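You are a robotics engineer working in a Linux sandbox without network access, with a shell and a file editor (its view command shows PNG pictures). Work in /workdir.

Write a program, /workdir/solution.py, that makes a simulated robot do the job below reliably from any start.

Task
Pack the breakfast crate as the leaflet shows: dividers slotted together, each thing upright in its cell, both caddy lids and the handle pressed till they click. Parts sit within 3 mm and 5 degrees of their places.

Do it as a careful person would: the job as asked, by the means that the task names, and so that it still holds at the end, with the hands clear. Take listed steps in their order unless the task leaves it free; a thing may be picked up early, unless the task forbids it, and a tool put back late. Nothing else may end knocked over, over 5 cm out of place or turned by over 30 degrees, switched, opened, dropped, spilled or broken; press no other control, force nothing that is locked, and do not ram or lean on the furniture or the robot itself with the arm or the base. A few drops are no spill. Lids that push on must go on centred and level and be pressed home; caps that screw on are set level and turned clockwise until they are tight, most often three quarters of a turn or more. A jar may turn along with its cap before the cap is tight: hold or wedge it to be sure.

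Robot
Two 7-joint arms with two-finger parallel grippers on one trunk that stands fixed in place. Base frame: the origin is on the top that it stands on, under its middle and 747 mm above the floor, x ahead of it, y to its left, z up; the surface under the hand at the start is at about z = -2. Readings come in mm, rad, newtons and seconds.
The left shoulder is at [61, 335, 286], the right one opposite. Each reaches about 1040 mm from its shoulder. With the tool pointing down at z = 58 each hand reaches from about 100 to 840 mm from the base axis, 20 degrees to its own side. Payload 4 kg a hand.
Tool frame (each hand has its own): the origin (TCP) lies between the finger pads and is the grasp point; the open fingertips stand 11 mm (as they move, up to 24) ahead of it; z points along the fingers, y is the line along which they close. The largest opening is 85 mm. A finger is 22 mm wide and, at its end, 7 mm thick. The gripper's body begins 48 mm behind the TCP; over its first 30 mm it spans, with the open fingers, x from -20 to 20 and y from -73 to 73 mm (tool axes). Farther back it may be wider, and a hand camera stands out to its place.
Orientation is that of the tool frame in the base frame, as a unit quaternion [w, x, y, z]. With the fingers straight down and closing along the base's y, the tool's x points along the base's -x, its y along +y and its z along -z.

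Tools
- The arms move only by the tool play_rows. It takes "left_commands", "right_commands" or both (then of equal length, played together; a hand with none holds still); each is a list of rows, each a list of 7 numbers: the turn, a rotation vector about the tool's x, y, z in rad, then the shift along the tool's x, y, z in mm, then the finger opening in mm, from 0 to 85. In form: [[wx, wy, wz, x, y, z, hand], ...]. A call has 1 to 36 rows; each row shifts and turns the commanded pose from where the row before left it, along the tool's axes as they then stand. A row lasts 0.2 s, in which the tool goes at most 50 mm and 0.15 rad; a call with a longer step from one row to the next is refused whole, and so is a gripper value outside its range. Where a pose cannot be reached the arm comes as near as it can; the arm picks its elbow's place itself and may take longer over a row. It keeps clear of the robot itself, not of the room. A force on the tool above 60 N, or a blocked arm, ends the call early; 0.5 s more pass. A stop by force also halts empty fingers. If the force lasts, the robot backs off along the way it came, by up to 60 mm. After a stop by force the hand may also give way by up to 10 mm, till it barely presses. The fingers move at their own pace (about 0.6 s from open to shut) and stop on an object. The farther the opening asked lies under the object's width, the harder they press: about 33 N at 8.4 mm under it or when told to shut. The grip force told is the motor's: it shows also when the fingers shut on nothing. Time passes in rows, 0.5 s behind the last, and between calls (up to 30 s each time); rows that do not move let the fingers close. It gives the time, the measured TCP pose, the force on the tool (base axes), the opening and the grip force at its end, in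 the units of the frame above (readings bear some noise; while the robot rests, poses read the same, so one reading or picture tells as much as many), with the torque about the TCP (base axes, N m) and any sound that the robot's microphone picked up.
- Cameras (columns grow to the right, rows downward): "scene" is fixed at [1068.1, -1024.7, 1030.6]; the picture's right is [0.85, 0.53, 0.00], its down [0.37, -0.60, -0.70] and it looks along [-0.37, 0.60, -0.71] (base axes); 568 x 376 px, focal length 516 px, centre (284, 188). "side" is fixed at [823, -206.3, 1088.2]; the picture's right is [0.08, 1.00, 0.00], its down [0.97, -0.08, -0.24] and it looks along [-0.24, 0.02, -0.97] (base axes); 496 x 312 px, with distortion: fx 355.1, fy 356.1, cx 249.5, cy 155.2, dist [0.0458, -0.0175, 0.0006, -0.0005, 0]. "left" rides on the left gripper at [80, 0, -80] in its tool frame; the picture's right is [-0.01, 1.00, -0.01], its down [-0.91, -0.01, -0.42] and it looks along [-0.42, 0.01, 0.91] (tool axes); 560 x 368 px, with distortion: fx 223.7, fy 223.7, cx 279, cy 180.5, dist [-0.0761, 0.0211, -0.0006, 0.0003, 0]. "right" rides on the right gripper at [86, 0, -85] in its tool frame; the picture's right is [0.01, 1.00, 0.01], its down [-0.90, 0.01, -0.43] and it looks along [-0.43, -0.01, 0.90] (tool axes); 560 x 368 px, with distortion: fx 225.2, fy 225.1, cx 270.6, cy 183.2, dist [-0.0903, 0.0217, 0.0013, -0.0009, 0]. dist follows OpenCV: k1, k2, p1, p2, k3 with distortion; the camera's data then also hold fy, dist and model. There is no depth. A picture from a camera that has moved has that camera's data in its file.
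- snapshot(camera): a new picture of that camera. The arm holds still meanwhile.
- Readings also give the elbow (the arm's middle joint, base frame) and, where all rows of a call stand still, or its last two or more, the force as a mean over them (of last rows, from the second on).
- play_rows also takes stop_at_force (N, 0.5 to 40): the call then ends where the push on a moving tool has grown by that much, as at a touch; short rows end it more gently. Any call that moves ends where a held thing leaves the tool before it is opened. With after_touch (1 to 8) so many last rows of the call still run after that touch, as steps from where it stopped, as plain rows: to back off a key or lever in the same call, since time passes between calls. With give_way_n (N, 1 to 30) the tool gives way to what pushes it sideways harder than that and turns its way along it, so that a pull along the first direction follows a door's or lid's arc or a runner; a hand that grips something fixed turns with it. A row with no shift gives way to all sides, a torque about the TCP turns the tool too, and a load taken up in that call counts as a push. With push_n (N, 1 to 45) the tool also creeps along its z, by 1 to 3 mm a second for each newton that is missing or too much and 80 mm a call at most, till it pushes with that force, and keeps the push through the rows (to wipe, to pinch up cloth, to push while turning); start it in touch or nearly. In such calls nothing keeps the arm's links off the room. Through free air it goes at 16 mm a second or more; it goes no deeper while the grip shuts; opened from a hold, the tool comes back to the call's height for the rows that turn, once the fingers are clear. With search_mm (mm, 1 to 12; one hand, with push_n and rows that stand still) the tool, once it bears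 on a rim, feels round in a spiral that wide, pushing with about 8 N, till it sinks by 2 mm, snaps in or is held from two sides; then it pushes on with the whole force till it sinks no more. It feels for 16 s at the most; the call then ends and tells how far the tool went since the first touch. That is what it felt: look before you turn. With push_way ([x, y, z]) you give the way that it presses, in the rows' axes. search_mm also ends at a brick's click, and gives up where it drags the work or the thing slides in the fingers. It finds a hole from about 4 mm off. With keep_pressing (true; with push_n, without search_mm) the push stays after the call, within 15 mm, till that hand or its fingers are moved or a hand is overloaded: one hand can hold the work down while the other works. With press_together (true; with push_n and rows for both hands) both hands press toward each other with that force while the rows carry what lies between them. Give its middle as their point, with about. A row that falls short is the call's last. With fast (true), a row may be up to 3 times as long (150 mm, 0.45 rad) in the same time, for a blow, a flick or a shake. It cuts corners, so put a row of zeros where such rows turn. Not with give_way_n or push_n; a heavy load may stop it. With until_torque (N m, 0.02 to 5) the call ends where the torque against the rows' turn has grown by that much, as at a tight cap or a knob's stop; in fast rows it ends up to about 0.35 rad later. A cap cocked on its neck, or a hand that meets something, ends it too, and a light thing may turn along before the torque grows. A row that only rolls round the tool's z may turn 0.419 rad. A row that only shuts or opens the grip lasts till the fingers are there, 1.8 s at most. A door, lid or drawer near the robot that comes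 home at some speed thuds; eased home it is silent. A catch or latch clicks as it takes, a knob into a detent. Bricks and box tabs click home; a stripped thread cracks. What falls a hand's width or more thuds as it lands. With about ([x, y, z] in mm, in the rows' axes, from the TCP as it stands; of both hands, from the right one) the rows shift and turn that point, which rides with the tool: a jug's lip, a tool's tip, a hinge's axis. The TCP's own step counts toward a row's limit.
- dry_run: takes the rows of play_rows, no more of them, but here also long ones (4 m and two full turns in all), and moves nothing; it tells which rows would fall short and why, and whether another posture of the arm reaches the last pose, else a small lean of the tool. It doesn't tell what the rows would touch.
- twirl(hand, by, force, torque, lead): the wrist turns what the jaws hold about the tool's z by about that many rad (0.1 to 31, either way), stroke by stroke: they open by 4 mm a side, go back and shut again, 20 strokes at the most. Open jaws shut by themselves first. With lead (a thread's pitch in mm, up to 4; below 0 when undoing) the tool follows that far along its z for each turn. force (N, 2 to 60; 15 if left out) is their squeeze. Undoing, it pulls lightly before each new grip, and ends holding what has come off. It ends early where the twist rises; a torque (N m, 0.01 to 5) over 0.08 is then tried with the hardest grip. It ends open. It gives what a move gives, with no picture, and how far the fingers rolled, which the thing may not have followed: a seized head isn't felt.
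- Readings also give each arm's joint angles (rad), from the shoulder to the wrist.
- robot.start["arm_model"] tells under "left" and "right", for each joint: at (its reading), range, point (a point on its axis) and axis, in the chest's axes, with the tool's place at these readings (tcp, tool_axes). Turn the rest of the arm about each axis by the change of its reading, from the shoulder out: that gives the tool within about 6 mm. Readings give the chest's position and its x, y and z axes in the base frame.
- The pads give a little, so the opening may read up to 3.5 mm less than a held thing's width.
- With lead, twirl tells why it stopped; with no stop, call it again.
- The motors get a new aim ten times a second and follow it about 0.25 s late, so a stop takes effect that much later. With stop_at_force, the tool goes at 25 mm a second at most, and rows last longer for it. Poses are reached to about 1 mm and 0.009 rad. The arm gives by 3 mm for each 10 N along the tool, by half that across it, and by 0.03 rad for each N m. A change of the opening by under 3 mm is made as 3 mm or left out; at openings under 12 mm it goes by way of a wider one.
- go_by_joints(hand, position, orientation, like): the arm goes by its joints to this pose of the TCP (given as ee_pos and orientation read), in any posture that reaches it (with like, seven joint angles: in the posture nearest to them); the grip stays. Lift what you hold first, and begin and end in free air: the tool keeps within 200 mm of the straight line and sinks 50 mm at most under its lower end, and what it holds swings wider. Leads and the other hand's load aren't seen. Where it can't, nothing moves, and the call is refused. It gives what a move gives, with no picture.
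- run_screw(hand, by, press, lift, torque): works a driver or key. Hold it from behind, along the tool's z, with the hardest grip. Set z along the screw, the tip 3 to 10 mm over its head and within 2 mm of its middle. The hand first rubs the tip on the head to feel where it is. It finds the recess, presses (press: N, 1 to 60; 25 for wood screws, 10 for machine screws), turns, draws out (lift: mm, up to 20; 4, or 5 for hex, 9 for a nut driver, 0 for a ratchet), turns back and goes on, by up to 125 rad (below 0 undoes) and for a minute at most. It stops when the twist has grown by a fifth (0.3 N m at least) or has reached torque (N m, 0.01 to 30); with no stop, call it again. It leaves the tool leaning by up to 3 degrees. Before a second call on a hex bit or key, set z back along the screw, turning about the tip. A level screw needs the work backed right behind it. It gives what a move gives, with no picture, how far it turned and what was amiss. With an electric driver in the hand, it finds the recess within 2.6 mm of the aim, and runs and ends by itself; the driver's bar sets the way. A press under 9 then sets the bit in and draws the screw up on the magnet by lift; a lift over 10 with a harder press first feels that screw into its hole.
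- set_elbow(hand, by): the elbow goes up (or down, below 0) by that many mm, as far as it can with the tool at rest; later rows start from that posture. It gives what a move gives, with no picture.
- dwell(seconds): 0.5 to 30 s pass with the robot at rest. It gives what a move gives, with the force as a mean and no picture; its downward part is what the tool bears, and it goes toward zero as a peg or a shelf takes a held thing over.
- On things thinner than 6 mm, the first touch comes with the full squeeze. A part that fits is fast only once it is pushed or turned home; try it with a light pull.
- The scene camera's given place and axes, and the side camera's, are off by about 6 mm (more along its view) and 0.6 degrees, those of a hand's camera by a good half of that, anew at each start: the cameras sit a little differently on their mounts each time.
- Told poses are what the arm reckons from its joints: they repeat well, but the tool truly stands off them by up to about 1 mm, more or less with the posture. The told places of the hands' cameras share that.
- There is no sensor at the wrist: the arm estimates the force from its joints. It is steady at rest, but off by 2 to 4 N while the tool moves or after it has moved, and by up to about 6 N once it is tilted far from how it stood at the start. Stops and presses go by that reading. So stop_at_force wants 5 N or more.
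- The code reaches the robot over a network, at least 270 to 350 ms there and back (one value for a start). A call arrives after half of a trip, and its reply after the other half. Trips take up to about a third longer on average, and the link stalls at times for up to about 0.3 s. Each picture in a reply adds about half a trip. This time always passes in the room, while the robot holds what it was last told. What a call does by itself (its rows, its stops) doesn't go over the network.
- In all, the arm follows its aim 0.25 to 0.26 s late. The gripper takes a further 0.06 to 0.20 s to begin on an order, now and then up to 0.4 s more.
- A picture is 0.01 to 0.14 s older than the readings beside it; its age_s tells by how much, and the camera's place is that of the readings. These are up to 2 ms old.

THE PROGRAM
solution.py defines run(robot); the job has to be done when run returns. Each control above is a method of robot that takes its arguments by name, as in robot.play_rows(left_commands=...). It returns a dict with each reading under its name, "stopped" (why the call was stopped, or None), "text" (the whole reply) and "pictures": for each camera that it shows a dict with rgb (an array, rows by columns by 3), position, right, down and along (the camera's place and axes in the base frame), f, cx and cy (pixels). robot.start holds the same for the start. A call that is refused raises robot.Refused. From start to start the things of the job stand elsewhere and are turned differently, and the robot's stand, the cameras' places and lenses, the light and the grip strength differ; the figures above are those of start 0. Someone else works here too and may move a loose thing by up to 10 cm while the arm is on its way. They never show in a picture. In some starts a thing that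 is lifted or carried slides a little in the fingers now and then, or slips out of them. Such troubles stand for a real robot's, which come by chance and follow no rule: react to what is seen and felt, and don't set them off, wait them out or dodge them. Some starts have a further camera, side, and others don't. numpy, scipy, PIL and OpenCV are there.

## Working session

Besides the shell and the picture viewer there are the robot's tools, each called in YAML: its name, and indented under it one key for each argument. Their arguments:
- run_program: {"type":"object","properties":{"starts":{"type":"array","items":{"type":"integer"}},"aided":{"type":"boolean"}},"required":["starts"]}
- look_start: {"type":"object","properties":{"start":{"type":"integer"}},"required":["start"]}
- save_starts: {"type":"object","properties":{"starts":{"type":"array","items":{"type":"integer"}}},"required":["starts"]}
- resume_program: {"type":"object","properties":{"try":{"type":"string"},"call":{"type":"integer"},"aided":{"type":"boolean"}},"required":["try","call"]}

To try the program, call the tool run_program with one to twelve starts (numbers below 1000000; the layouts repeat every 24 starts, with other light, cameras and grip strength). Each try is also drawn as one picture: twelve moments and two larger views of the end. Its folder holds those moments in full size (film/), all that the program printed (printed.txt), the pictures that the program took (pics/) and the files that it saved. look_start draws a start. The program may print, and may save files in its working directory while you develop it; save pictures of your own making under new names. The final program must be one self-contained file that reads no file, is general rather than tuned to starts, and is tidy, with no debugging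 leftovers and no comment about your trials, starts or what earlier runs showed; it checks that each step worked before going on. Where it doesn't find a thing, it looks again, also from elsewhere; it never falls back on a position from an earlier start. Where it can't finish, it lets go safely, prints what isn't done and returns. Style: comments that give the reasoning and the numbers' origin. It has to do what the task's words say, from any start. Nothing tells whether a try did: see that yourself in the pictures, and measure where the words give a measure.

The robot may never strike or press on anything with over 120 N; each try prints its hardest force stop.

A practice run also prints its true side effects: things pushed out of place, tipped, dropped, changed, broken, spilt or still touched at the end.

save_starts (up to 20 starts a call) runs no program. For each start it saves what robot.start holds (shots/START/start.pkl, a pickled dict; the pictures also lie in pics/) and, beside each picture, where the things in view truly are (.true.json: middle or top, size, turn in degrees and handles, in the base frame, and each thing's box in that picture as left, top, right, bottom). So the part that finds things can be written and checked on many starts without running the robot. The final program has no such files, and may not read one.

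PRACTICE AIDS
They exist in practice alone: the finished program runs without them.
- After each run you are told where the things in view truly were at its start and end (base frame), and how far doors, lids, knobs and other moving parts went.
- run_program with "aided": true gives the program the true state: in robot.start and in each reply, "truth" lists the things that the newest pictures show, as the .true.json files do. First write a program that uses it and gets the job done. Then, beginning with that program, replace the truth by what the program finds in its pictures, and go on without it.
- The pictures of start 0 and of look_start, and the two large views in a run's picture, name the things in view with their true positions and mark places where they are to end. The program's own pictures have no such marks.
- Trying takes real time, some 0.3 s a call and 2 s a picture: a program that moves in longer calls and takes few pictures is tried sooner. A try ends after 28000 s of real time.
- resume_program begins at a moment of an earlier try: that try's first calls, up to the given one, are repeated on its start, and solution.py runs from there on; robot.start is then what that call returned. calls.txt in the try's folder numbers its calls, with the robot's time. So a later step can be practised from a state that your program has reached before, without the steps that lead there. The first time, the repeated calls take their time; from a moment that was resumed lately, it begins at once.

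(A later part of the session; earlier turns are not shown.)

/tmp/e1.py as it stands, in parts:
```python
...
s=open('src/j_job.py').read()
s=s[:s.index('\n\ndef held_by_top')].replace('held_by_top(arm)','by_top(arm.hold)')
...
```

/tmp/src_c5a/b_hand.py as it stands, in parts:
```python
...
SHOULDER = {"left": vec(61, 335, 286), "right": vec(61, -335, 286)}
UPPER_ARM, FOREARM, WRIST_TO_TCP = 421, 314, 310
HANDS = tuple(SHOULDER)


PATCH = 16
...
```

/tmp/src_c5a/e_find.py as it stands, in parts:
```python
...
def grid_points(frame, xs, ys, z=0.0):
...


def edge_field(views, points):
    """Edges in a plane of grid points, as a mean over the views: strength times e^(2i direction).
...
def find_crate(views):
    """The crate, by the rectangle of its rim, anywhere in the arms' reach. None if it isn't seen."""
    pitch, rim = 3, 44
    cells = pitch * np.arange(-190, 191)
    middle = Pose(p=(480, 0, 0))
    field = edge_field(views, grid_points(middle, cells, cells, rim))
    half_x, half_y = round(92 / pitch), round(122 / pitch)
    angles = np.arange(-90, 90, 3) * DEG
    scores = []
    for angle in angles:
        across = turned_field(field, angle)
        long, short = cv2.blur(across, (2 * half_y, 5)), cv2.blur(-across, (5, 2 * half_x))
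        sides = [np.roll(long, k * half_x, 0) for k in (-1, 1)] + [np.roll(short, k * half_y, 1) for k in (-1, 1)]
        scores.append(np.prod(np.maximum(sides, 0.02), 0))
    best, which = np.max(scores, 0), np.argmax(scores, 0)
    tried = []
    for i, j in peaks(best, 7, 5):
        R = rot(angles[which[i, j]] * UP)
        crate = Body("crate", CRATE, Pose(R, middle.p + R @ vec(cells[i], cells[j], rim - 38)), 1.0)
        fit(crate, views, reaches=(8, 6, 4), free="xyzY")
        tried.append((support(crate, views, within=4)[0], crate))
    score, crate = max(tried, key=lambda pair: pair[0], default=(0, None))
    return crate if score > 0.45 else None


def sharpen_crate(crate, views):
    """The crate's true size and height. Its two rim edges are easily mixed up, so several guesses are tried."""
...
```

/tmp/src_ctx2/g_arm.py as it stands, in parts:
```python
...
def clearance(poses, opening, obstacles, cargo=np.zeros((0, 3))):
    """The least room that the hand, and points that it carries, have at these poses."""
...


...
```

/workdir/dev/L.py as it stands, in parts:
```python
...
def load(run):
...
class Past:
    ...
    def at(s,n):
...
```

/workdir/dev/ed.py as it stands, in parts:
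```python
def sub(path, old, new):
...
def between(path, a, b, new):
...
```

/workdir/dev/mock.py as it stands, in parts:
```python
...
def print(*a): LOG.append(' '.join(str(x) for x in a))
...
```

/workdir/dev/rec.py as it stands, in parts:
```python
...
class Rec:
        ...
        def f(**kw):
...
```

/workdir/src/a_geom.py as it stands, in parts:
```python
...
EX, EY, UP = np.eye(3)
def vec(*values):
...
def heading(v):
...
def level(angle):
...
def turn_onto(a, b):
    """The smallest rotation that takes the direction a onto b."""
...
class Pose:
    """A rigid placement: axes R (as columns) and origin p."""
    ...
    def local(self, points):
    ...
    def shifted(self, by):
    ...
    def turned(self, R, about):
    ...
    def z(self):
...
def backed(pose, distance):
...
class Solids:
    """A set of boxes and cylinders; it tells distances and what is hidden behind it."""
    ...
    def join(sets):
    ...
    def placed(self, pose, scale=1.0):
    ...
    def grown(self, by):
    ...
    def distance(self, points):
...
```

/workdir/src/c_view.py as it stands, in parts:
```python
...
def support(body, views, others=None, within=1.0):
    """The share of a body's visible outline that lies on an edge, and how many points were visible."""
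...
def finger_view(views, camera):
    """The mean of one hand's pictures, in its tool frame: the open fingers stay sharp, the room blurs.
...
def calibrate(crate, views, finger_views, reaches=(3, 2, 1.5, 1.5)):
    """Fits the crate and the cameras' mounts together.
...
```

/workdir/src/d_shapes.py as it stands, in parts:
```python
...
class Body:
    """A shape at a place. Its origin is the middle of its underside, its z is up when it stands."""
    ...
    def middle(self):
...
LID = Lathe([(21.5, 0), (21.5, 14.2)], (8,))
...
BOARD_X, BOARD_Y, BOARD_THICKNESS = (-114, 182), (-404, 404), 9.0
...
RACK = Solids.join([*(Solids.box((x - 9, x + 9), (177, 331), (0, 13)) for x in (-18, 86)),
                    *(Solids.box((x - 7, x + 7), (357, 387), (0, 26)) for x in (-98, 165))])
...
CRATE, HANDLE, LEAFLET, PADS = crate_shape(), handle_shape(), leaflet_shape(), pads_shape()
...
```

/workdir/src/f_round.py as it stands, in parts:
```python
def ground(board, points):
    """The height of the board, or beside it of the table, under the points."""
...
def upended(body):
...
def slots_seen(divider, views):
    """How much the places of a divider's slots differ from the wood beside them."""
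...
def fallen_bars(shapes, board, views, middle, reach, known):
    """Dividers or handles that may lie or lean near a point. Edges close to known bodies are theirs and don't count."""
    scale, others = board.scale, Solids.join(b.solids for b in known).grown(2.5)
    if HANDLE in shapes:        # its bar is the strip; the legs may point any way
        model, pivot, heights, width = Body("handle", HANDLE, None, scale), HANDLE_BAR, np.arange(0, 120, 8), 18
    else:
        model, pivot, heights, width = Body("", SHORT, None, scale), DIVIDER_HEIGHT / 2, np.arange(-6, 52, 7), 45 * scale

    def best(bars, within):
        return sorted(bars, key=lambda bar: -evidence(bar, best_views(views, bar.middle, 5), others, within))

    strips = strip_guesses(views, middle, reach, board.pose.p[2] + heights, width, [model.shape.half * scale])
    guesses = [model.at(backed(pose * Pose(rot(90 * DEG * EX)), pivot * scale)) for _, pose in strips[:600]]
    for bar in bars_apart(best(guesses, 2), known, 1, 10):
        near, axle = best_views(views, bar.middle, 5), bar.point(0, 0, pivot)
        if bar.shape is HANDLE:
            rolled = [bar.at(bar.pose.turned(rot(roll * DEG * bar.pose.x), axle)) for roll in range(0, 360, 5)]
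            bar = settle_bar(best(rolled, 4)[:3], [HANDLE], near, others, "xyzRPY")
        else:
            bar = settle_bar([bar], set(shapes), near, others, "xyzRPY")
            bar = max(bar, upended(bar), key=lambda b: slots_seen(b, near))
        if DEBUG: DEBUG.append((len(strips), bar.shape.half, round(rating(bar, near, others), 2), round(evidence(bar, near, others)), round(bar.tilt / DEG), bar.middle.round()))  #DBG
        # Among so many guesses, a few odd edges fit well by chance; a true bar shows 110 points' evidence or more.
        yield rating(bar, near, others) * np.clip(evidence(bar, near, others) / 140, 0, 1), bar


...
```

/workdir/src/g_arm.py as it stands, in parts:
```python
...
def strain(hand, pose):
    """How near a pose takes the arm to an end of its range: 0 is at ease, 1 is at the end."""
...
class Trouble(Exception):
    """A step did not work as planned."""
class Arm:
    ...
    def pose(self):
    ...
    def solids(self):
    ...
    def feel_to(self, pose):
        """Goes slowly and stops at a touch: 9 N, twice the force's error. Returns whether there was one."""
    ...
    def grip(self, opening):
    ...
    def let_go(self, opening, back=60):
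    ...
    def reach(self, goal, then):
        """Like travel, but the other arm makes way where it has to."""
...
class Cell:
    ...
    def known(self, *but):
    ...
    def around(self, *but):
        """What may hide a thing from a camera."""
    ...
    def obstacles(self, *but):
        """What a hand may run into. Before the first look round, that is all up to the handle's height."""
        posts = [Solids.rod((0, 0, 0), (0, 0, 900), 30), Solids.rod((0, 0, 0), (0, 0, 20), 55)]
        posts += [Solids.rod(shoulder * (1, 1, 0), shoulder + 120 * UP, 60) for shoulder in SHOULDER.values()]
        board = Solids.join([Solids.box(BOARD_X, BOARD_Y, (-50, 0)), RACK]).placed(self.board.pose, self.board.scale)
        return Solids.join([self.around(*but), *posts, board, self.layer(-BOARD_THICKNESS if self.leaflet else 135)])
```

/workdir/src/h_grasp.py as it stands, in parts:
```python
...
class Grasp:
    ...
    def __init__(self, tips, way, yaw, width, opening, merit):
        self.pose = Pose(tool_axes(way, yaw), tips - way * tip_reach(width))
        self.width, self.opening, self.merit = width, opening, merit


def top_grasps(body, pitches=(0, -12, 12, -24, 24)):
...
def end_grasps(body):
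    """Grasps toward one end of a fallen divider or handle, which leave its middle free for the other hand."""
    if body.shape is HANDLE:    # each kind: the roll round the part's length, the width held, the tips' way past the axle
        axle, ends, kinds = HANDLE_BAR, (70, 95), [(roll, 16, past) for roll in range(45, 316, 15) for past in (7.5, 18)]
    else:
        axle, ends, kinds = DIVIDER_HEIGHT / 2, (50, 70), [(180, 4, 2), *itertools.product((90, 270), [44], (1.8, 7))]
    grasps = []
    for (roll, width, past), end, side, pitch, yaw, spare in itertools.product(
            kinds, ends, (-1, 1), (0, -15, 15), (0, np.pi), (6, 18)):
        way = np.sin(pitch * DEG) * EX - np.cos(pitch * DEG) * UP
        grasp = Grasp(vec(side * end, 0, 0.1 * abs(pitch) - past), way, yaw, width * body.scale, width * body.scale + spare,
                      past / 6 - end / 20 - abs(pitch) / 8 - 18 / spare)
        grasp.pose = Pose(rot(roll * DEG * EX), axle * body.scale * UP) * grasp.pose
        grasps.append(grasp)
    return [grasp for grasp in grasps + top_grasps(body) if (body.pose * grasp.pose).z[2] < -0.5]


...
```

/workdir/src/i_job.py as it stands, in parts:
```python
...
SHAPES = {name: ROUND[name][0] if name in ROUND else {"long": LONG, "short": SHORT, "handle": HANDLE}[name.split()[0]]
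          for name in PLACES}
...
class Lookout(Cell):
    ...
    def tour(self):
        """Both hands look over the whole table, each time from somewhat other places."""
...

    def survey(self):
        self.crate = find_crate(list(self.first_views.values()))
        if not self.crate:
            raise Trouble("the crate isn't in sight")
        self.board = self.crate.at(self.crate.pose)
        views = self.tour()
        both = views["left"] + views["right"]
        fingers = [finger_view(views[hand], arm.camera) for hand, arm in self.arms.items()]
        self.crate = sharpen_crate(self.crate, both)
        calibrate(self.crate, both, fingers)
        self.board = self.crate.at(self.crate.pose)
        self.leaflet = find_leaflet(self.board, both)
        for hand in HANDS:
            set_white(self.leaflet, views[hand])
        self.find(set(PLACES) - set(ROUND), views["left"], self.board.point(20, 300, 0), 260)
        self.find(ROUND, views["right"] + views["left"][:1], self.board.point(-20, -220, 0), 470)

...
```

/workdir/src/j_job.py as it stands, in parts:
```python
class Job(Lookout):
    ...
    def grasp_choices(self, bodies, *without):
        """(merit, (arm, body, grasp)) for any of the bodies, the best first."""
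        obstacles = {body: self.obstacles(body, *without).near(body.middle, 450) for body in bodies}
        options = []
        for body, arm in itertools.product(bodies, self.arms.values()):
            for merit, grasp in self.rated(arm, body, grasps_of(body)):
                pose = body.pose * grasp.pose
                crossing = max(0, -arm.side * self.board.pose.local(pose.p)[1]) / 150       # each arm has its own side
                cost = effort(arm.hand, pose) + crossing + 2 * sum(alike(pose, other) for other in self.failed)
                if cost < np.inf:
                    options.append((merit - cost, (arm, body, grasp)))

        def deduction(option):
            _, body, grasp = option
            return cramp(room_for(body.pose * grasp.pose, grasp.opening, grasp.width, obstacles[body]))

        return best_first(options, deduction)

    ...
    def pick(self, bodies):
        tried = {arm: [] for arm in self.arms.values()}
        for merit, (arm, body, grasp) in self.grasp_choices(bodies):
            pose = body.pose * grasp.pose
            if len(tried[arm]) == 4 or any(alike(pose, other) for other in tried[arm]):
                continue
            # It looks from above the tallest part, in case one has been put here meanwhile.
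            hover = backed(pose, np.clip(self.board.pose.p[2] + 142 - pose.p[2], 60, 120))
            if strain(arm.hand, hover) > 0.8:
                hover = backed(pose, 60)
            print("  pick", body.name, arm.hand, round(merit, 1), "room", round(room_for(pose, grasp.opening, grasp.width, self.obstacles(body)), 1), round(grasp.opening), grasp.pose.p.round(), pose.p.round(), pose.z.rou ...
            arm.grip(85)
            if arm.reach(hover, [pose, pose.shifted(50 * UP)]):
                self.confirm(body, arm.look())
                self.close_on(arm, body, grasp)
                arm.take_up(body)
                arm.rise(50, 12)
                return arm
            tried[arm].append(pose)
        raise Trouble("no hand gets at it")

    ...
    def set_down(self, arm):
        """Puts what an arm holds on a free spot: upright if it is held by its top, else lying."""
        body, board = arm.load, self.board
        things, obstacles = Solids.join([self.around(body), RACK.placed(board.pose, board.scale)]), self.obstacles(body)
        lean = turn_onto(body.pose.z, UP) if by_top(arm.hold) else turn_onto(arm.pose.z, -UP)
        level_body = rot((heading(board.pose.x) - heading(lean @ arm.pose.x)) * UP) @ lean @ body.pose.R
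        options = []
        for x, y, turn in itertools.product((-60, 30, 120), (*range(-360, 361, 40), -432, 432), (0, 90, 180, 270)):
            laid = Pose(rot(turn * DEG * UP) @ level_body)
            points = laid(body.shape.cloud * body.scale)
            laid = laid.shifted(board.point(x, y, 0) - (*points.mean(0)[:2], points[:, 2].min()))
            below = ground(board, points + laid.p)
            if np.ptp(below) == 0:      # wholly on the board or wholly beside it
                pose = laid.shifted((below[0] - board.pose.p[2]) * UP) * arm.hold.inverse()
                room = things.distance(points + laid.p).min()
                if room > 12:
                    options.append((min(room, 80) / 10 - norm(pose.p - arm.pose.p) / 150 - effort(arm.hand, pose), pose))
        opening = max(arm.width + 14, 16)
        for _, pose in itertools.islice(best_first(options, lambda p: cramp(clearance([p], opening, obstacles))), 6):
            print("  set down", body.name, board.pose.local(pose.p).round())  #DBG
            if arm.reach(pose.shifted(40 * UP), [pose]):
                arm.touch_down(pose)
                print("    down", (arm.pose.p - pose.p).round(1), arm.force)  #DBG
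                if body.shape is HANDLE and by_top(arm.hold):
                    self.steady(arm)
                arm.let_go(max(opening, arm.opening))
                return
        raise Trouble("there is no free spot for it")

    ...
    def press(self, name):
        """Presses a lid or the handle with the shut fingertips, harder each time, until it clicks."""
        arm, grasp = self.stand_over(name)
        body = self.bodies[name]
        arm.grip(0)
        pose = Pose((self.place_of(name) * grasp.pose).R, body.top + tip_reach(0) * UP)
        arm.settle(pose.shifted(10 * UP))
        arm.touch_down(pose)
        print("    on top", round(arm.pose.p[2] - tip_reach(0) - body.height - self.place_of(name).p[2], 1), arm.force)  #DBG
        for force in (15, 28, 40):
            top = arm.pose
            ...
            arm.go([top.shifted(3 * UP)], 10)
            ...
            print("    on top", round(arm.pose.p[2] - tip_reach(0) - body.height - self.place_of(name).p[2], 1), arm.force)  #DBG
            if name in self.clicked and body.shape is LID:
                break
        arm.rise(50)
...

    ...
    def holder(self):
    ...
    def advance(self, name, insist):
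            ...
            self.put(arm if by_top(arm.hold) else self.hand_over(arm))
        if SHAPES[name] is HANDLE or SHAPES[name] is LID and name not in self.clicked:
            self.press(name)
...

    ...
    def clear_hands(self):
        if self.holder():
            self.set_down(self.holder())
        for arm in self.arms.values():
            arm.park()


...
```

```bash
cd /workdir; cat > /tmp/e.py <<'E'
from ed import *
between('src/j_job.py','            # It looks from above the tallest part','            print("  pick"','''            # It looks from above the tallest part if it can, in case one has been put here meanwhile.
            hovers = [backed(pose, back) for back in (np.clip(self.board.pose.p[2] + 142 - pose.p[2], 60, 120), 60)]
            hovers = [hover for hover in hovers if clearance([hover], 85, self.obstacles(body)) > 2]
            if not hovers:
                continue
            hover = min(hovers, key=lambda hover: max(strain(arm.hand, hover), 0.8))
''')
sub('src/j_job.py','''        pose = body.pose * grasp.pose
        arm.grip(grasp.opening)''','''        pose = backed(body.pose * grasp.pose, -grasp.rub)
        arm.grip(grasp.opening)''')
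sub('src/h_grasp.py','''        self.width, self.opening, self.merit = width, opening, merit
''','''        self.width, self.opening, self.merit = width, opening, merit
        self.rub = 0.0      # how much deeper it is aimed, so that the closing tips are sure to sweep the table
''')
sub('src/h_grasp.py','''        grasps.append(grasp)
''','''        grasp.rub = 2.5 * (past < 2)
        grasps.append(grasp)
''')
sub('src/h_grasp.py','(50, 70), [(180','(54, 76), [(180')
sub('src/h_grasp.py','past / 6 - end / 20','past / 6 - end / 25')
sub('src/f_round.py','''            bar = max(bar, upended(bar), key=lambda b: slots_seen(b, near))
''','''            if abs(bar.pose.z[2]) < 0.12:       # flat, to within the fit's error
                bar.pose = bar.pose.turned(turn_onto(bar.pose.z, level(heading(bar.pose.z))), bar.middle)
            bar = max(bar, upended(bar), key=lambda b: slots_seen(b, near))
''')
sub('src/j_job.py','''        things, obstacles = Solids.join([self.around(body), RACK.placed(board.pose, board.scale)]), self.obstacles(body)
''','''        things, obstacles = self.around(body), self.obstacles(body)
''')
between('src/j_job.py','            below = ground(board, points + laid.p)','                pose = laid.shifted','''            below, on_board = ground(board, points + laid.p), board.pose.local(points + laid.p) / board.scale
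            # Wholly on the board or wholly beside it, and not in front of it, where the table may end.
            if np.ptp(below) == 0 and on_board[:, 0].max() < BOARD_X[1] and RACK.distance(on_board).min() > 8:
''')
sub('src/g_arm.py','''        return Solids.join([self.around(*but), *posts, board,''','''        # The slightest touch topples the handle, so it gets a wider berth.
        things = [body.solids.grown(8 * (body.shape is HANDLE and body.tilt < 0.2)) for body in self.known(*but)]
        return Solids.join([*things, *posts, board,''')
E
PYTHONPATH=dev python /tmp/e.py; cd dev; (OMP_NUM_THREADS=1 timeout 570 python mock.py - '006*' '005_start0' > /tmp/m1 2>&1 &  OMP_NUM_THREADS=1 timeout 570 python mock.py - '010*' '011_start4[0-6]' > /tmp/m2 2>&1; wait); cat /tmp/m1 /tmp/m2 | grep -v "noway\|merit.*handle" | cut -c1-140
```

```text
== 006_start10 calls 359 clock 888 cpu 17 undone []
== 006_start12 calls 375 clock 920 cpu 23 undone []
tea: it is hard to get at, and waits
  merit -6.8 {'pepper': np.float64(-6.1)}
  pick tea right -6.8 room 6.0 50 [-11.  11.  32.] [ 246. -355.   33.] [-0.38  0.04 -0.92]
tea lid: it is hard to get at, and waits
  pick tea lid right -5.7 room 5.5 62 [-9.  2. 25.] [713. -26.  29.] [ 0.15  0.13 -0.98]
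== 006_start13 calls 352 clock 831 cpu 17 undone []
== 006_start15 calls 346 clock 854 cpu 17 undone []
== 006_start19 calls 361 clock 877 cpu 18 undone []
  merit -5.8 {}
  pick short divider 3 left -5.8 room 1.0 8 [55.  0. 44.] [608. 249.  46.] [-0.  0. -1.]
== 006_start7 calls 346 clock 818 cpu 16 undone []
tea lid: it is hard to get at, and waits
  merit -7.5 {}
  pick tea lid left -7.5 room 2.6 61 [-8.  5. 25.] [733.  71.  30.] [ 0.07 -0.12 -0.99]
== 005_start0 calls 339 clock 785 cpu 16 undone []
tea lid: it is hard to get at, and waits
  pick tea lid right -6.1 room 4.9 61 [-9. -2. 25.] [697. -18.  32.] [ 0.1   0.17 -0.98]
== 010_start25 calls 343 clock 805 cpu 16 undone []
== 010_start27 calls 338 clock 813 cpu 13 undone []
== 010_start28 calls 336 clock 804 cpu 15 undone []
== 010_start29 calls 339 clock 803 cpu 16 undone []
  pick coffee lid left -5.2 room 0.8 60 [-4. -2. 26.] [730.  94.  27.] [ 0.18  0.04 -0.98]
== 010_start30 calls 323 clock 758 cpu 14 undone []
== 010_start32 calls 335 clock 785 cpu 15 undone []
tea lid: it is hard to get at, and waits
  merit -6.2 {'honey': np.float64(-4.4)}
  pick tea lid left -6.2 room 0.7 59 [-2.  4. 26.] [687. -15.  25.] [ 0.09 -0.18 -0.98]
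== 010_start33 calls 332 clock 781 cpu 15 undone []
== 010_start35 calls 333 clock 769 cpu 12 undone []
== 011_start40 calls 386 clock 908 cpu 26 undone []
  pick long divider 1 left -6.3 room 2.2 11 [ 0.  0. 64.] [503. 335.  71.] [-0. -0. -1.]
orange juice: it is hard to get at, and waits
  merit -12.1 {'biscuits': np.float64(-10.9)}
  merit -12.1 {'tea+biscuits': np.float64(-0.6)}
  pick biscuits right -10.9 room 1.4 49 [-7. 16. 45.] [ 499. -446.   35.] [ 0.5   0.03 -0.87]
== 011_start41 calls 335 clock 781 cpu 13 undone []
== 011_start42 calls 343 clock 801 cpu 14 undone []
  merit -5.7 {}
  pick coffee lid right -5.7 room 4.8 61 [-8. -5. 25.] [712. -30.  28.] [ 0.06  0.21 -0.98]
== 011_start44 calls 333 clock 791 cpu 12 undone []
== 011_start45 calls 347 clock 850 cpu 15 undone []
== 011_start46 calls 353 clock 849 cpu 14 undone []
```

```bash
cd /workdir; for r in runs/014*; do awk '/ handle [0-9.]+$/{p=1} p' $r/log.txt | grep -E "snap|on top| press | down|packed handle" | sed 's/a touch in row//; s/it went on from row//' | tr -s ' ' | awk '{$1=""; printf "%s;", substr($0,1,34)} END{print ""}'; done; cd dev; cat > t44.py <<'E'
from L import *
for run in sorted(glob.glob('/workdir/runs/014*'))[:5]:
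    first,V,M=load(run.split('/')[-1]); H=V[:18]; c=find_crate(first); s=sharpen_crate(c,H); w=sharpen_crate(c.at(c.pose.shifted(vec(60,90,0))),H); f=find_crate(H)
    print(run,round(support(s,H,within=3)[0],2),round(support(w,H,within=3)[0],2),f and (f.pose.p-s.pose.p).round())
E
python t44.py
```

```text
 down [-1. 1.1 26.3] [2.6 0.7 3.6]; down [ 0.9 -0.7 26. ] [1. 3.2 3.8; down [-0.1 1.8 25.9] [2.4 1.6 2.1; down [-0.1 -0. 7.8] [1.9 0.3 1.9]; down [ 0.6 -0.1 7.7] [0.8 1.3 4.5; down [0.2 0.2 7.6] [0.6 1.1 3.4]; down [0.4 1. 0.8] [-1. 0.9 8.2]; on top 0.7 [-0.2 2.4 7.1]; # 4; 10 / heard: snap; press 15 [-0.2 -0.1 14.8] [1.2 1.; on top -0.3 [1.2 0.9 6.3]; press 28 [-0.2 -0.3 15.4] [2.4 0.; on top -0.5 [1.6 3.5 7.9]; press 40 [-0.7 -0.3 15.7] [2.2 0.; on top -0.4 [-0.4 2.6 9.2]; packed handle [ 0. -0.4 -0.3] 0.0;

 down [-0.9 0.4 0.8] [-0.6 1.8 8.4; on top 0.7 [-0.4 1.8 7.6]; # 4; 10 / heard: snap; press 15 [-0.3 -0.4 15.7] [ 0.3 -; on top -0.0 [-1.7 0.5 7.4]; press 28 [-0.2 0.7 16.2] [ 0.2 1.; on top -0.1 [-2. 2. 7.]; press 40 [-1.3 0.1 15. ] [-0.6 1.; on top 0.1 [0.7 1.3 7.4]; packed handle [-0.1 -0.9 0.4] 0.1;
 down [-0.2 0.7 26.1] [-1.7 0.1 0.; down [ 0.3 -0.3 0.7] [-0.8 -1.1 1; on top 0.7 [-1. 1.3 8.5]; # 4; 10 / heard: snap; press 15 [-0.3 0. 15.4] [-0.1 0.8; on top -0.3 [-1.4 0.8 7.6]; press 28 [-0.1 -0.1 15.5] [-0.3 0; on top -0.4 [-3.1 0.8 9.3]; press 40 [ 0. 0.3 15.8] [-1.1 0.4; on top -0.2 [-0.5 0.7 1.9]; packed handle [ 0.1 0.6 -0.4] 0.1;
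 down [0.7 0.3 0.8] [-2.6 1.1 6.2]; on top 1.2 [-1.4 -0.1 7.5]; # 4; 10 / heard: snap; press 15 [-0.5 0.2 14.6] [-1.5 0.; on top -0.1 [-3.1 3.1 5.6]; press 28 [ 0.3 0.2 15.5] [-2.3 0.; on top -0.0 [-1.3 2.1 7. ]; press 40 [ 0.1 0.1 14.8] [-2.1 0.; on top -0.2 [-1.1 1.8 6.1]; packed handle [ 0.1 0.2 -0.5] 0.1;
 down [0.2 0.5 2.7] [-1.6 -0.1 -0.; on top 0.3 [-0.6 0.9 1.7]; # 4; 10 / heard: snap; press 15 [-0.4 -0.4 15. ] [-1.1 1; on top -1.2 [-2. 0.8 2.2]; press 28 [-0.4 0.7 15.5] [-0.4 1.; on top -1.2 [-1.4 2.2 4.2]; press 40 [-0.2 0.3 15.6] [-0.5 0.; on top -1.1 [-1.2 1.3 4.9]; packed handle [-0.4 -0.4 0.6] 0.3;
 down [-0.1 0.4 1.8] [-0.8 1.4 0.7; on top 0.6 [-1.6 0.3 4.7]; # 4; 10 / heard: snap; press 15 [ 0.1 0.5 15.2] [-0.8 -0; on top -0.4 [-2.3 0.7 6.5]; press 28 [ 0.5 -0.2 15.8] [-1.4 0; on top -0.5 [-1.3 -0.1 7.8]; press 40 [-0.3 0.2 15.1] [-1.1 0.; on top -0.5 [-1.8 -0.2 6.9]; packed handle [ 0.2 -0.4 0.4] 0.2;
 down [ 0.4 0.9 -0. ] [-1.8 -2.2 5; on top 0.7 [-0.6 -2.8 0.1]; # 4; 10 / heard: snap; press 15 [-1. -0.1 15.2] [ 0. -0.; on top -0.6 [-1.2 -2.8 2.5]; press 28 [-0.9 0.1 15.6] [-0.8 -1; on top -0.3 [-3.2 -1.8 7.4]; press 40 [-0.5 0.5 14.9] [-0.7 -1; on top -0.2 [-2.7 -0.9 4.3]; packed handle [ 0.1 -0.5 -1.1] 0.;
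/workdir/runs/014_start103 0.63 0.22 [2. 4. 3.]
/workdir/runs/014_start104 0.71 0.27 [ 1. -2. -4.]
/workdir/runs/014_start105 0.66 0.23 [ 0.  1. -1.]
/workdir/runs/014_start106 0.77 0.21 [-0. -0.  1.]
/workdir/runs/014_start107 0.87 0.23 [-1. -0. -3.]
```

```bash
cd /workdir; cat > /tmp/e.py <<'E'
from ed import *
between('src/i_job.py','    def survey(self):','        calibrate(self.crate','''    def survey(self):
        # If the first pictures don't show the crate, the hands look for it over the middle of their reach.
        guess = find_crate(list(self.first_views.values())) or Body("crate", CRATE, MID_REACH, 1.0)
        for _ in range(3):
            self.board = guess
            views = self.tour()
            both = views["left"] + views["right"]
            crate = sharpen_crate(guess, both)
            if support(crate, both, within=3)[0] > 0.42:     # over 0.6 where it is, under 0.3 elsewhere
                break
            guess = find_crate(both) or guess
        else:
            raise Trouble("the crate isn't in sight")
        self.crate, fingers = crate, [finger_view(views[hand], arm.camera) for hand, arm in self.arms.items()]
''')
sub('src/e_find.py','''    middle = Pose(p=(480, 0, 0))
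    field = edge_field(views, grid_points(middle, cells, cells, rim))''','''    field = edge_field(views, grid_points(MID_REACH, cells, cells, rim))''')
sub('src/e_find.py','Pose(R, middle.p + R','Pose(R, MID_REACH.p + R')
sub('src/b_hand.py','''HANDS = tuple(SHOULDER)
''','''HANDS = tuple(SHOULDER)
MID_REACH = Pose(p=(480, 0, 0))
''')
sub('src/j_job.py','''            if name in self.clicked and body.shape is LID:
''','''            if name in self.clicked:
''')
sub('src/j_job.py','''        if SHAPES[name] is HANDLE or SHAPES[name] is LID and name not in self.clicked:''','''        if SHAPES[name] in (HANDLE, LID) and name not in self.clicked:''')
sub('src/j_job.py','''        if self.holder():
            self.set_down(self.holder())
        for arm in self.arms.values():''','''        if arm := self.holder():
            try:
                self.set_down(arm)
            except Trouble:     # then it is lowered on the spot till it rests on something
                arm.feel_to(arm.pose.shifted(-arm.pose.p[2] * UP))
                arm.let_go(arm.width + 14)
        for arm in self.arms.values():''')
E
PYTHONPATH=dev python /tmp/e.py; ./mk.sh run1; cd dev; cat > t44.py <<'E'
from L import *
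out=[]
for run in sorted(glob.glob('/workdir/runs/01[013]*')+glob.glob('/workdir/runs/006*')):
    first,V,M=load(run.split('/')[-1]); H=[v for v in V if v.name in HANDS][:18]; c=find_crate(first); s=sharpen_crate(c,H); out.append(round(float(support(s,H,within=3)[0]),2))
print(sorted(out))
E
python t44.py
```

```text
[0.51, 0.57, 0.63, 0.63, 0.65, 0.65, 0.68, 0.68, 0.68, 0.69, 0.69, 0.69, 0.69, 0.7, 0.7, 0.71, 0.71, 0.72, 0.73, 0.74, 0.74, 0.74, 0.77, 0.77, 0.79, 0.8, 0.82, 0.85, 0.86, 0.9]
```

run_program:
  starts: [111,112,113,114,115,116,117,118,119]

```text
start 111: the program ran to its end; ended at 1105 s after 654 calls; force stops 0; side effects: none; picture: runs/017_start111/film.png
truly, at the start (base frame, mm): long divider middle [695.0, 288.0, 23.0], turned -34.0 degrees; long divider middle [715.0, 318.0, 23.0], turned -34.0 degrees; short divider middle [635.0, 200.0, 23.0], turned -34.0 degrees; short divider middle [655.0, 229.0, 23.0], turned -34.0 degrees; short divider middle [687.0, 266.0, 23.0], turned -32.0 degrees; milk bottle middle [92.0, -150.0, 13.0], turned -127.0 degrees; orange juice bottle middle [273.0, -226.0, 59.0], turned -19.0 degrees; berry juice bottle middle [253.0, 44.0, 40.0], turned -106.0 degrees; water bottle middle [351.0, -162.0, 59.0], turned -78.0 degrees; tea caddy middle [406.0, -317.0, 40.0], turned -93.0 degrees; muesli tube middle [282.0, -170.0, 47.0], turned 63.0 degrees; biscuit tube middle [292.0, -87.0, 47.0], turned 173.0 degrees; coffee caddy middle [433.0, -123.0, 40.0], turned -86.0 degrees; jam jar middle [312.0, -289.0, 34.0], turned 142.0 degrees; salt shaker middle [385.0, -213.0, 37.0], turned 177.0 degrees; pepper shaker middle [477.0, -231.0, 37.0], turned 107.0 degrees
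truly, at the end (base frame, mm): long divider middle [478.0, 80.0, 29.0], turned 56.0 degrees; long divider middle [529.0, 46.0, 29.0], turned 56.0 degrees; short divider middle [539.0, 115.0, 29.0], turned -34.0 degrees; short divider middle [469.0, 12.0, 29.0], turned -34.0 degrees; short divider middle [504.0, 62.0, 29.0], turned -34.0 degrees; milk bottle middle [400.0, 20.0, 65.0], turned 42.0 degrees; orange juice bottle middle [434.0, 72.0, 65.0], turned 37.0 degrees; berry juice bottle middle [470.0, 123.0, 65.0], turned -50.0 degrees; water bottle middle [504.0, 175.0, 65.0], turned -12.0 degrees; tea caddy middle [450.0, -14.0, 46.0], turned 13.0 degrees; muesli tube middle [486.0, 37.0, 53.0], turned 139.0 degrees; biscuit tube middle [521.0, 89.0, 53.0], turned -131.0 degrees; coffee caddy middle [555.0, 140.0, 46.0], turned -30.0 degrees; jam jar middle [502.0, -46.0, 40.0], turned 48.0 degrees; salt shaker middle [537.0, 3.0, 43.0], turned -87.0 degrees; pepper shaker middle [571.0, 54.0, 43.0], turned -157.0 degrees
undone []

start 112: the program ran to its end; ended at 1236 s after 752 calls; force stops 0; side effects: none; picture: runs/017_start112/film.png
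truly, at the start (base frame, mm): long divider middle [503.0, 335.0, 30.0], turned 1.0 degrees; long divider middle [495.0, 354.0, 30.0], turned 1.0 degrees; short divider middle [506.0, 230.0, 30.0], turned 1.0 degrees; short divider middle [505.0, 265.0, 30.0], turned 1.0 degrees; short divider middle [504.0, 300.0, 30.0], turned 1.0 degrees; milk bottle middle [282.0, -333.0, 20.0], turned -93.0 degrees; orange juice bottle middle [559.0, -459.0, 20.0], turned 0.0 degrees; berry juice bottle middle [390.0, -139.0, 65.0], turned 46.0 degrees; water bottle middle [435.0, -229.0, 65.0], turned 64.0 degrees; tea caddy middle [627.0, -360.0, 47.0], turned 119.0 degrees; muesli tube middle [284.0, -226.0, 20.0], turned -84.0 degrees; biscuit tube middle [508.0, -447.0, 21.0], turned 176.0 degrees; coffee caddy middle [468.0, -172.0, 47.0], turned 144.0 degrees; jam jar middle [575.0, -223.0, 40.0], turned 60.0 degrees; salt shaker middle [443.0, -334.0, 44.0], turned 156.0 degrees; pepper shaker middle [626.0, -104.0, 44.0], turned 176.0 degrees
truly, at the end (base frame, mm): long divider middle [449.0, 42.0, 36.0], turned -89.0 degrees; long divider middle [510.0, 43.0, 36.0], turned -89.0 degrees; short divider middle [481.0, -18.0, 36.0], turned 1.0 degrees; short divider middle [479.0, 103.0, 36.0], turned 1.0 degrees; short divider middle [480.0, 42.0, 36.0], turned 1.0 degrees; milk bottle middle [420.0, -50.0, 71.0], turned 167.0 degrees; orange juice bottle middle [420.0, 10.0, 71.0], turned -29.0 degrees; berry juice bottle middle [417.0, 71.0, 71.0], turned -23.0 degrees; water bottle middle [416.0, 133.0, 71.0], turned 16.0 degrees; tea caddy middle [482.0, -48.0, 53.0], turned 41.0 degrees; muesli tube middle [480.0, 12.0, 60.0], turned 143.0 degrees; biscuit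 tube middle [477.0, 73.0, 60.0], turned -146.0 degrees; coffee caddy middle [478.0, 133.0, 53.0], turned 85.0 degrees; jam jar middle [541.0, -47.0, 46.0], turned 11.0 degrees; salt shaker middle [541.0, 15.0, 50.0], turned 129.0 degrees; pepper shaker middle [541.0, 74.0, 50.0], turned 141.0 degrees
undone []

start 113: the program ran to its end; ended at 1192 s after 747 calls; force stops 0; side effects: none; picture: runs/017_start113/film.png
truly, at the start (base frame, mm): long divider middle [501.0, 370.0, 27.0], turned 11.0 degrees; long divider middle [487.0, 414.0, 27.0], turned 12.0 degrees; short divider middle [520.0, 270.0, 27.0], turned 11.0 degrees; short divider middle [513.0, 304.0, 27.0], turned 11.0 degrees; short divider middle [507.0, 337.0, 27.0], turned 11.0 degrees; milk bottle middle [544.0, -405.0, 18.0], turned 9.0 degrees; orange juice bottle middle [667.0, -332.0, 53.0], turned 51.0 degrees; berry juice bottle middle [414.0, -108.0, 53.0], turned 98.0 degrees; water bottle middle [536.0, -90.0, 61.0], turned -109.0 degrees; tea caddy middle [549.0, -227.0, 43.0], turned 80.0 degrees; muesli tube middle [479.0, -259.0, 50.0], turned 112.0 degrees; biscuit tube middle [645.0, -216.0, 50.0], turned -51.0 degrees; coffee caddy middle [708.0, -58.0, 43.0], turned -72.0 degrees; jam jar middle [721.0, -143.0, 37.0], turned -39.0 degrees; salt shaker middle [578.0, -177.0, 41.0], turned 20.0 degrees; pepper shaker middle [614.0, -77.0, 41.0], turned -24.0 degrees
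truly, at the end (base frame, mm): long divider middle [500.0, 81.0, 33.0], turned -79.0 degrees; long divider middle [558.0, 92.0, 33.0], turned -79.0 degrees; short divider middle [519.0, 144.0, 33.0], turned 11.0 degrees; short divider middle [540.0, 29.0, 33.0], turned 11.0 degrees; short divider middle [530.0, 87.0, 33.0], turned 11.0 degrees; milk bottle middle [487.0, -11.0, 67.0], turned 77.0 degrees; orange juice bottle middle [477.0, 47.0, 67.0], turned 20.0 degrees; berry juice bottle middle [466.0, 105.0, 67.0], turned 43.0 degrees; water bottle middle [456.0, 162.0, 67.0], turned -169.0 degrees; tea caddy middle [545.0, -1.0, 49.0], turned 42.0 degrees; muesli tube middle [535.0, 58.0, 56.0], turned 73.0 degrees; biscuit tube middle [525.0, 115.0, 56.0], turned -100.0 degrees; coffee caddy middle [513.0, 171.0, 49.0], turned -111.0 degrees; jam jar middle [604.0, 11.0, 43.0], turned -68.0 degrees; salt shaker middle [591.0, 68.0, 47.0], turned -6.0 degrees; pepper shaker middle [582.0, 126.0, 47.0], turned -43.0 degrees
undone []

start 114: the program ran to its end; ended at 1151 s after 695 calls; force stops 0; side effects: none; picture: runs/017_start114/film.png
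truly, at the start (base frame, mm): long divider middle [548.0, 288.0, 26.0], turned 1.0 degrees; long divider middle [547.0, 323.0, 26.0], turned 1.0 degrees; short divider middle [555.0, 161.0, 26.0], turned 6.0 degrees; short divider middle [549.0, 219.0, 26.0], turned 1.0 degrees; short divider middle [543.0, 269.0, 26.0], turned 0.0 degrees; milk bottle middle [314.0, -277.0, 16.0], turned -89.0 degrees; orange juice bottle middle [680.0, -395.0, 61.0], turned -57.0 degrees; berry juice bottle middle [440.0, -188.0, 61.0], turned 131.0 degrees; water bottle middle [512.0, -355.0, 61.0], turned 27.0 degrees; tea caddy middle [520.0, -222.0, 42.0], turned -85.0 degrees; muesli tube middle [322.0, -181.0, 16.0], turned -84.0 degrees; biscuit tube middle [679.0, -209.0, 50.0], turned -97.0 degrees; coffee caddy middle [451.0, -269.0, 42.0], turned 168.0 degrees; jam jar middle [569.0, -309.0, 36.0], turned -136.0 degrees; salt shaker middle [663.0, -127.0, 40.0], turned -84.0 degrees; pepper shaker middle [604.0, -399.0, 40.0], turned -108.0 degrees
truly, at the end (base frame, mm): long divider middle [555.0, -2.0, 32.0], turned 92.0 degrees; long divider middle [494.0, -4.0, 32.0], turned -88.0 degrees; short divider middle [526.0, -64.0, 32.0], turned 2.0 degrees; short divider middle [523.0, 57.0, 32.0], turned 2.0 degrees; short divider middle [525.0, -3.0, 32.0], turned 2.0 degrees; milk bottle middle [466.0, -95.0, 67.0], turned -112.0 degrees; orange juice bottle middle [465.0, -36.0, 67.0], turned -94.0 degrees; berry juice bottle middle [464.0, 25.0, 67.0], turned 83.0 degrees; water bottle middle [461.0, 86.0, 67.0], turned -11.0 degrees; tea caddy middle [526.0, -95.0, 48.0], turned -133.0 degrees; muesli tube middle [525.0, -33.0, 56.0], turned -42.0 degrees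; biscuit tube middle [524.0, 27.0, 56.0], turned -155.0 degrees; coffee caddy middle [522.0, 88.0, 48.0], turned 108.0 degrees; jam jar middle [588.0, -92.0, 42.0], turned -179.0 degrees; salt shaker middle [585.0, -31.0, 46.0], turned -132.0 degrees; pepper shaker middle [583.0, 29.0, 46.0], turned -137.0 degrees
undone []

start 115: the program ran to its end; ended at 76 s after 131 calls; force stops 0; side effects: none; picture: runs/017_start115/film.png
truly, at the start (base frame, mm): long divider middle [564.0, 358.0, 23.0], turned -6.0 degrees; long divider middle [568.0, 392.0, 23.0], turned -6.0 degrees; short divider middle [554.0, 255.0, 23.0], turned -6.0 degrees; short divider middle [557.0, 274.0, 23.0], turned -5.0 degrees; short divider middle [561.0, 323.0, 23.0], turned -6.0 degrees; milk bottle middle [452.0, -361.0, 49.0], turned -93.0 degrees; orange juice bottle middle [485.0, -127.0, 58.0], turned -67.0 degrees; berry juice bottle middle [324.0, -32.0, 29.0], turned -101.0 degrees; water bottle middle [529.0, -237.0, 58.0], turned -97.0 degrees; tea caddy middle [581.0, -384.0, 13.0], turned -1.0 degrees; muesli tube middle [273.0, -186.0, 14.0], turned -95.0 degrees; biscuit tube middle [446.0, -180.0, 47.0], turned -77.0 degrees; coffee caddy middle [636.0, -31.0, 39.0], turned 124.0 degrees; jam jar middle [479.0, -279.0, 33.0], turned -14.0 degrees; salt shaker middle [649.0, -214.0, 37.0], turned -96.0 degrees; pepper shaker middle [593.0, -123.0, 37.0], turned -65.0 degrees
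truly, at the end (base frame, mm): long divider middle [564.0, 358.0, 23.0], turned -6.0 degrees; long divider middle [568.0, 392.0, 23.0], turned -6.0 degrees; short divider middle [554.0, 255.0, 23.0], turned -6.0 degrees; short divider middle [557.0, 274.0, 23.0], turned -5.0 degrees; short divider middle [561.0, 323.0, 23.0], turned -6.0 degrees; milk bottle middle [452.0, -361.0, 49.0], turned -93.0 degrees; orange juice bottle middle [485.0, -127.0, 58.0], turned -67.0 degrees; berry juice bottle middle [324.0, -32.0, 29.0], turned -101.0 degrees; water bottle middle [529.0, -237.0, 58.0], turned -97.0 degrees; tea caddy middle [581.0, -384.0, 13.0], turned -1.0 degrees; muesli tube middle [273.0, -186.0, 14.0], turned -95.0 degrees; biscuit tube middle [446.0, -180.0, 47.0], turned -77.0 degrees; coffee caddy middle [636.0, -31.0, 39.0], turned 124.0 degrees; jam jar middle [479.0, -279.0, 33.0], turned -14.0 degrees; salt shaker middle [649.0, -214.0, 37.0], turned -96.0 degrees; pepper shaker middle [593.0, -123.0, 37.0], turned -65.0 degrees
error

start 116: the program ran to its end; ended at 1164 s after 717 calls; force stops 0; side effects: none; picture: runs/017_start116/film.png
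truly, at the start (base frame, mm): long divider middle [516.0, 313.0, 30.0], turned 9.0 degrees; long divider middle [512.0, 370.0, 30.0], turned 10.0 degrees; short divider middle [525.0, 198.0, 30.0], turned 7.0 degrees; short divider middle [527.0, 252.0, 30.0], turned 9.0 degrees; short divider middle [522.0, 288.0, 31.0], turned 9.0 degrees; milk bottle middle [617.0, -178.0, 66.0], turned 160.0 degrees; orange juice bottle middle [647.0, -337.0, 66.0], turned 160.0 degrees; berry juice bottle middle [491.0, -161.0, 66.0], turned 60.0 degrees; water bottle middle [513.0, -334.0, 66.0], turned -12.0 degrees; tea caddy middle [728.0, -268.0, 47.0], turned -38.0 degrees; muesli tube middle [473.0, -248.0, 55.0], turned -86.0 degrees; biscuit tube middle [561.0, -151.0, 55.0], turned -104.0 degrees; coffee caddy middle [579.0, -340.0, 47.0], turned -83.0 degrees; jam jar middle [737.0, -185.0, 41.0], turned 50.0 degrees; salt shaker middle [473.0, -392.0, 45.0], turned -28.0 degrees; pepper shaker middle [760.0, -439.0, 19.0], turned -174.0 degrees
truly, at the end (base frame, mm): long divider middle [501.0, 18.0, 36.0], turned -81.0 degrees; long divider middle [563.0, 28.0, 36.0], turned -82.0 degrees; short divider middle [523.0, 84.0, 36.0], turned 8.0 degrees; short divider middle [531.0, 24.0, 36.0], turned 9.0 degrees; short divider middle [541.0, -38.0, 36.0], turned 8.0 degrees; milk bottle middle [485.0, -78.0, 72.0], turned 118.0 degrees; orange juice bottle middle [475.0, -16.0, 72.0], turned 129.0 degrees; berry juice bottle middle [464.0, 46.0, 72.0], turned 19.0 degrees; water bottle middle [457.0, 106.0, 72.0], turned -43.0 degrees; tea caddy middle [545.0, -70.0, 53.0], turned 113.0 degrees; muesli tube middle [535.0, -6.0, 61.0], turned -127.0 degrees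; biscuit tube middle [526.0, 53.0, 61.0], turned -156.0 degrees; coffee caddy middle [518.0, 114.0, 53.0], turned -122.0 degrees; jam jar middle [606.0, -59.0, 47.0], turned 178.0 degrees; salt shaker middle [597.0, 2.0, 51.0], turned -39.0 degrees; pepper shaker middle [588.0, 63.0, 51.0], turned 21.0 degrees
undone []

start 117: the program ran to its end; ended at 1177 s after 719 calls; force stops 0; side effects: none; picture: runs/017_start117/film.png
truly, at the start (base frame, mm): long divider middle [687.0, 280.0, 23.0], turned -33.0 degrees; long divider middle [706.0, 309.0, 23.0], turned -33.0 degrees; short divider middle [619.0, 181.0, 23.0], turned -27.0 degrees; short divider middle [650.0, 221.0, 23.0], turned -33.0 degrees; short divider middle [669.0, 251.0, 23.0], turned -33.0 degrees; milk bottle middle [149.0, -122.0, 13.0], turned 57.0 degrees; orange juice bottle middle [444.0, -238.0, 58.0], turned 22.0 degrees; berry juice bottle middle [346.0, -156.0, 58.0], turned -167.0 degrees; water bottle middle [173.0, -258.0, 49.0], turned 45.0 degrees; tea caddy middle [270.0, -103.0, 39.0], turned -80.0 degrees; muesli tube middle [424.0, -290.0, 47.0], turned 32.0 degrees; biscuit tube middle [457.0, -341.0, 47.0], turned -32.0 degrees; coffee caddy middle [254.0, -253.0, 39.0], turned -127.0 degrees; jam jar middle [334.0, -400.0, 13.0], turned -32.0 degrees; salt shaker middle [321.0, -55.0, 37.0], turned 50.0 degrees; pepper shaker middle [390.0, -98.0, 37.0], turned -117.0 degrees
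truly, at the end (base frame, mm): long divider middle [482.0, 70.0, 29.0], turned 57.0 degrees; long divider middle [533.0, 36.0, 29.0], turned -123.0 degrees; short divider middle [475.0, 3.0, 29.0], turned -33.0 degrees; short divider middle [508.0, 53.0, 29.0], turned -33.0 degrees; short divider middle [541.0, 104.0, 29.0], turned -33.0 degrees; milk bottle middle [407.0, 10.0, 63.0], turned 153.0 degrees; orange juice bottle middle [442.0, 61.0, 63.0], turned 98.0 degrees; berry juice bottle middle [475.0, 112.0, 63.0], turned -90.0 degrees; water bottle middle [507.0, 162.0, 63.0], turned 52.0 degrees; tea caddy middle [459.0, -22.0, 45.0], turned -12.0 degrees; muesli tube middle [492.0, 28.0, 52.0], turned 149.0 degrees; biscuit tube middle [524.0, 78.0, 52.0], turned 75.0 degrees; coffee caddy middle [558.0, 130.0, 45.0], turned -40.0 degrees; jam jar middle [509.0, -55.0, 39.0], turned 6.0 degrees; salt shaker middle [543.0, -5.0, 43.0], turned 116.0 degrees; pepper shaker middle [575.0, 45.0, 43.0], turned -41.0 degrees
undone []

start 118: the program ran to its end; ended at 1181 s after 694 calls; force stops 0; side effects: none; picture: runs/017_start118/film.png
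truly, at the start (base frame, mm): long divider middle [575.0, 322.0, 28.0], turned 2.0 degrees; long divider middle [574.0, 357.0, 28.0], turned 2.0 degrees; short divider middle [578.0, 215.0, 28.0], turned 2.0 degrees; short divider middle [577.0, 250.0, 28.0], turned 2.0 degrees; short divider middle [576.0, 286.0, 28.0], turned 2.0 degrees; milk bottle middle [471.0, -272.0, 64.0], turned 47.0 degrees; orange juice bottle middle [463.0, -163.0, 64.0], turned 2.0 degrees; berry juice bottle middle [633.0, -168.0, 64.0], turned -84.0 degrees; water bottle middle [558.0, -367.0, 64.0], turned -57.0 degrees; tea caddy middle [608.0, -301.0, 45.0], turned 173.0 degrees; muesli tube middle [354.0, -389.0, 18.0], turned 96.0 degrees; biscuit tube middle [628.0, -469.0, 18.0], turned 180.0 degrees; coffee caddy middle [537.0, -171.0, 45.0], turned 145.0 degrees; jam jar middle [739.0, -199.0, 39.0], turned -154.0 degrees; salt shaker middle [370.0, -233.0, 17.0], turned 88.0 degrees; pepper shaker middle [714.0, -106.0, 43.0], turned 21.0 degrees
truly, at the end (base frame, mm): long divider middle [521.0, 21.0, 34.0], turned -88.0 degrees; long divider middle [583.0, 23.0, 34.0], turned -88.0 degrees; short divider middle [550.0, 84.0, 34.0], turned 2.0 degrees; short divider middle [552.0, 22.0, 34.0], turned 2.0 degrees; short divider middle [554.0, -39.0, 34.0], turned 2.0 degrees; milk bottle middle [494.0, -70.0, 70.0], turned -2.0 degrees; orange juice bottle middle [491.0, -9.0, 70.0], turned -66.0 degrees; berry juice bottle middle [491.0, 52.0, 70.0], turned -133.0 degrees; water bottle middle [489.0, 114.0, 70.0], turned -95.0 degrees; tea caddy middle [556.0, -70.0, 51.0], turned 135.0 degrees; muesli tube middle [553.0, -9.0, 59.0], turned -149.0 degrees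; biscuit tube middle [551.0, 53.0, 59.0], turned 30.0 degrees; coffee caddy middle [548.0, 116.0, 51.0], turned 106.0 degrees; jam jar middle [616.0, -68.0, 45.0], turned -32.0 degrees; salt shaker middle [615.0, -7.0, 49.0], turned -32.0 degrees; pepper shaker middle [612.0, 55.0, 49.0], turned -8.0 degrees
undone []

start 119: the program ran to its end; ended at 1101 s after 646 calls; force stops 0; side effects: none; picture: runs/017_start119/film.png
truly, at the start (base frame, mm): long divider middle [416.0, 352.0, 22.0], turned 10.0 degrees; long divider middle [421.0, 401.0, 22.0], turned 9.0 degrees; short divider middle [438.0, 238.0, 22.0], turned 9.0 degrees; short divider middle [444.0, 287.0, 22.0], turned 10.0 degrees; short divider middle [430.0, 336.0, 22.0], turned 9.0 degrees; milk bottle middle [477.0, -214.0, 56.0], turned 144.0 degrees; orange juice bottle middle [608.0, -394.0, 12.0], turned -173.0 degrees; berry juice bottle middle [685.0, -269.0, 56.0], turned -118.0 degrees; water bottle middle [518.0, -356.0, 48.0], turned -79.0 degrees; tea caddy middle [558.0, -180.0, 38.0], turned -38.0 degrees; muesli tube middle [411.0, -193.0, 45.0], turned -146.0 degrees; biscuit tube middle [452.0, -314.0, 45.0], turned 29.0 degrees; coffee caddy middle [522.0, -262.0, 38.0], turned 108.0 degrees; jam jar middle [465.0, -129.0, 32.0], turned 114.0 degrees; salt shaker middle [381.0, -127.0, 36.0], turned 20.0 degrees; pepper shaker middle [666.0, -142.0, 36.0], turned -154.0 degrees
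truly, at the end (base frame, mm): long divider middle [483.0, 73.0, 28.0], turned -80.0 degrees; long divider middle [424.0, 62.0, 28.0], turned -80.0 degrees; short divider middle [444.0, 125.0, 28.0], turned 10.0 degrees; short divider middle [453.0, 68.0, 28.0], turned 10.0 degrees; short divider middle [464.0, 10.0, 28.0], turned 10.0 degrees; milk bottle middle [410.0, -31.0, 62.0], turned 104.0 degrees; orange juice bottle middle [401.0, 29.0, 62.0], turned -52.0 degrees; berry juice bottle middle [389.0, 85.0, 62.0], turned -148.0 degrees; water bottle middle [380.0, 145.0, 62.0], turned -110.0 degrees; tea caddy middle [469.0, -20.0, 44.0], turned -130.0 degrees; muesli tube middle [458.0, 38.0, 51.0], turned 174.0 degrees; biscuit tube middle [449.0, 96.0, 51.0], turned 0.0 degrees; coffee caddy middle [438.0, 155.0, 44.0], turned 58.0 degrees; jam jar middle [527.0, -10.0, 38.0], turned 54.0 degrees; salt shaker middle [516.0, 49.0, 42.0], turned -30.0 degrees; pepper shaker middle [506.0, 107.0, 42.0], turned 166.0 degrees
undone []
```

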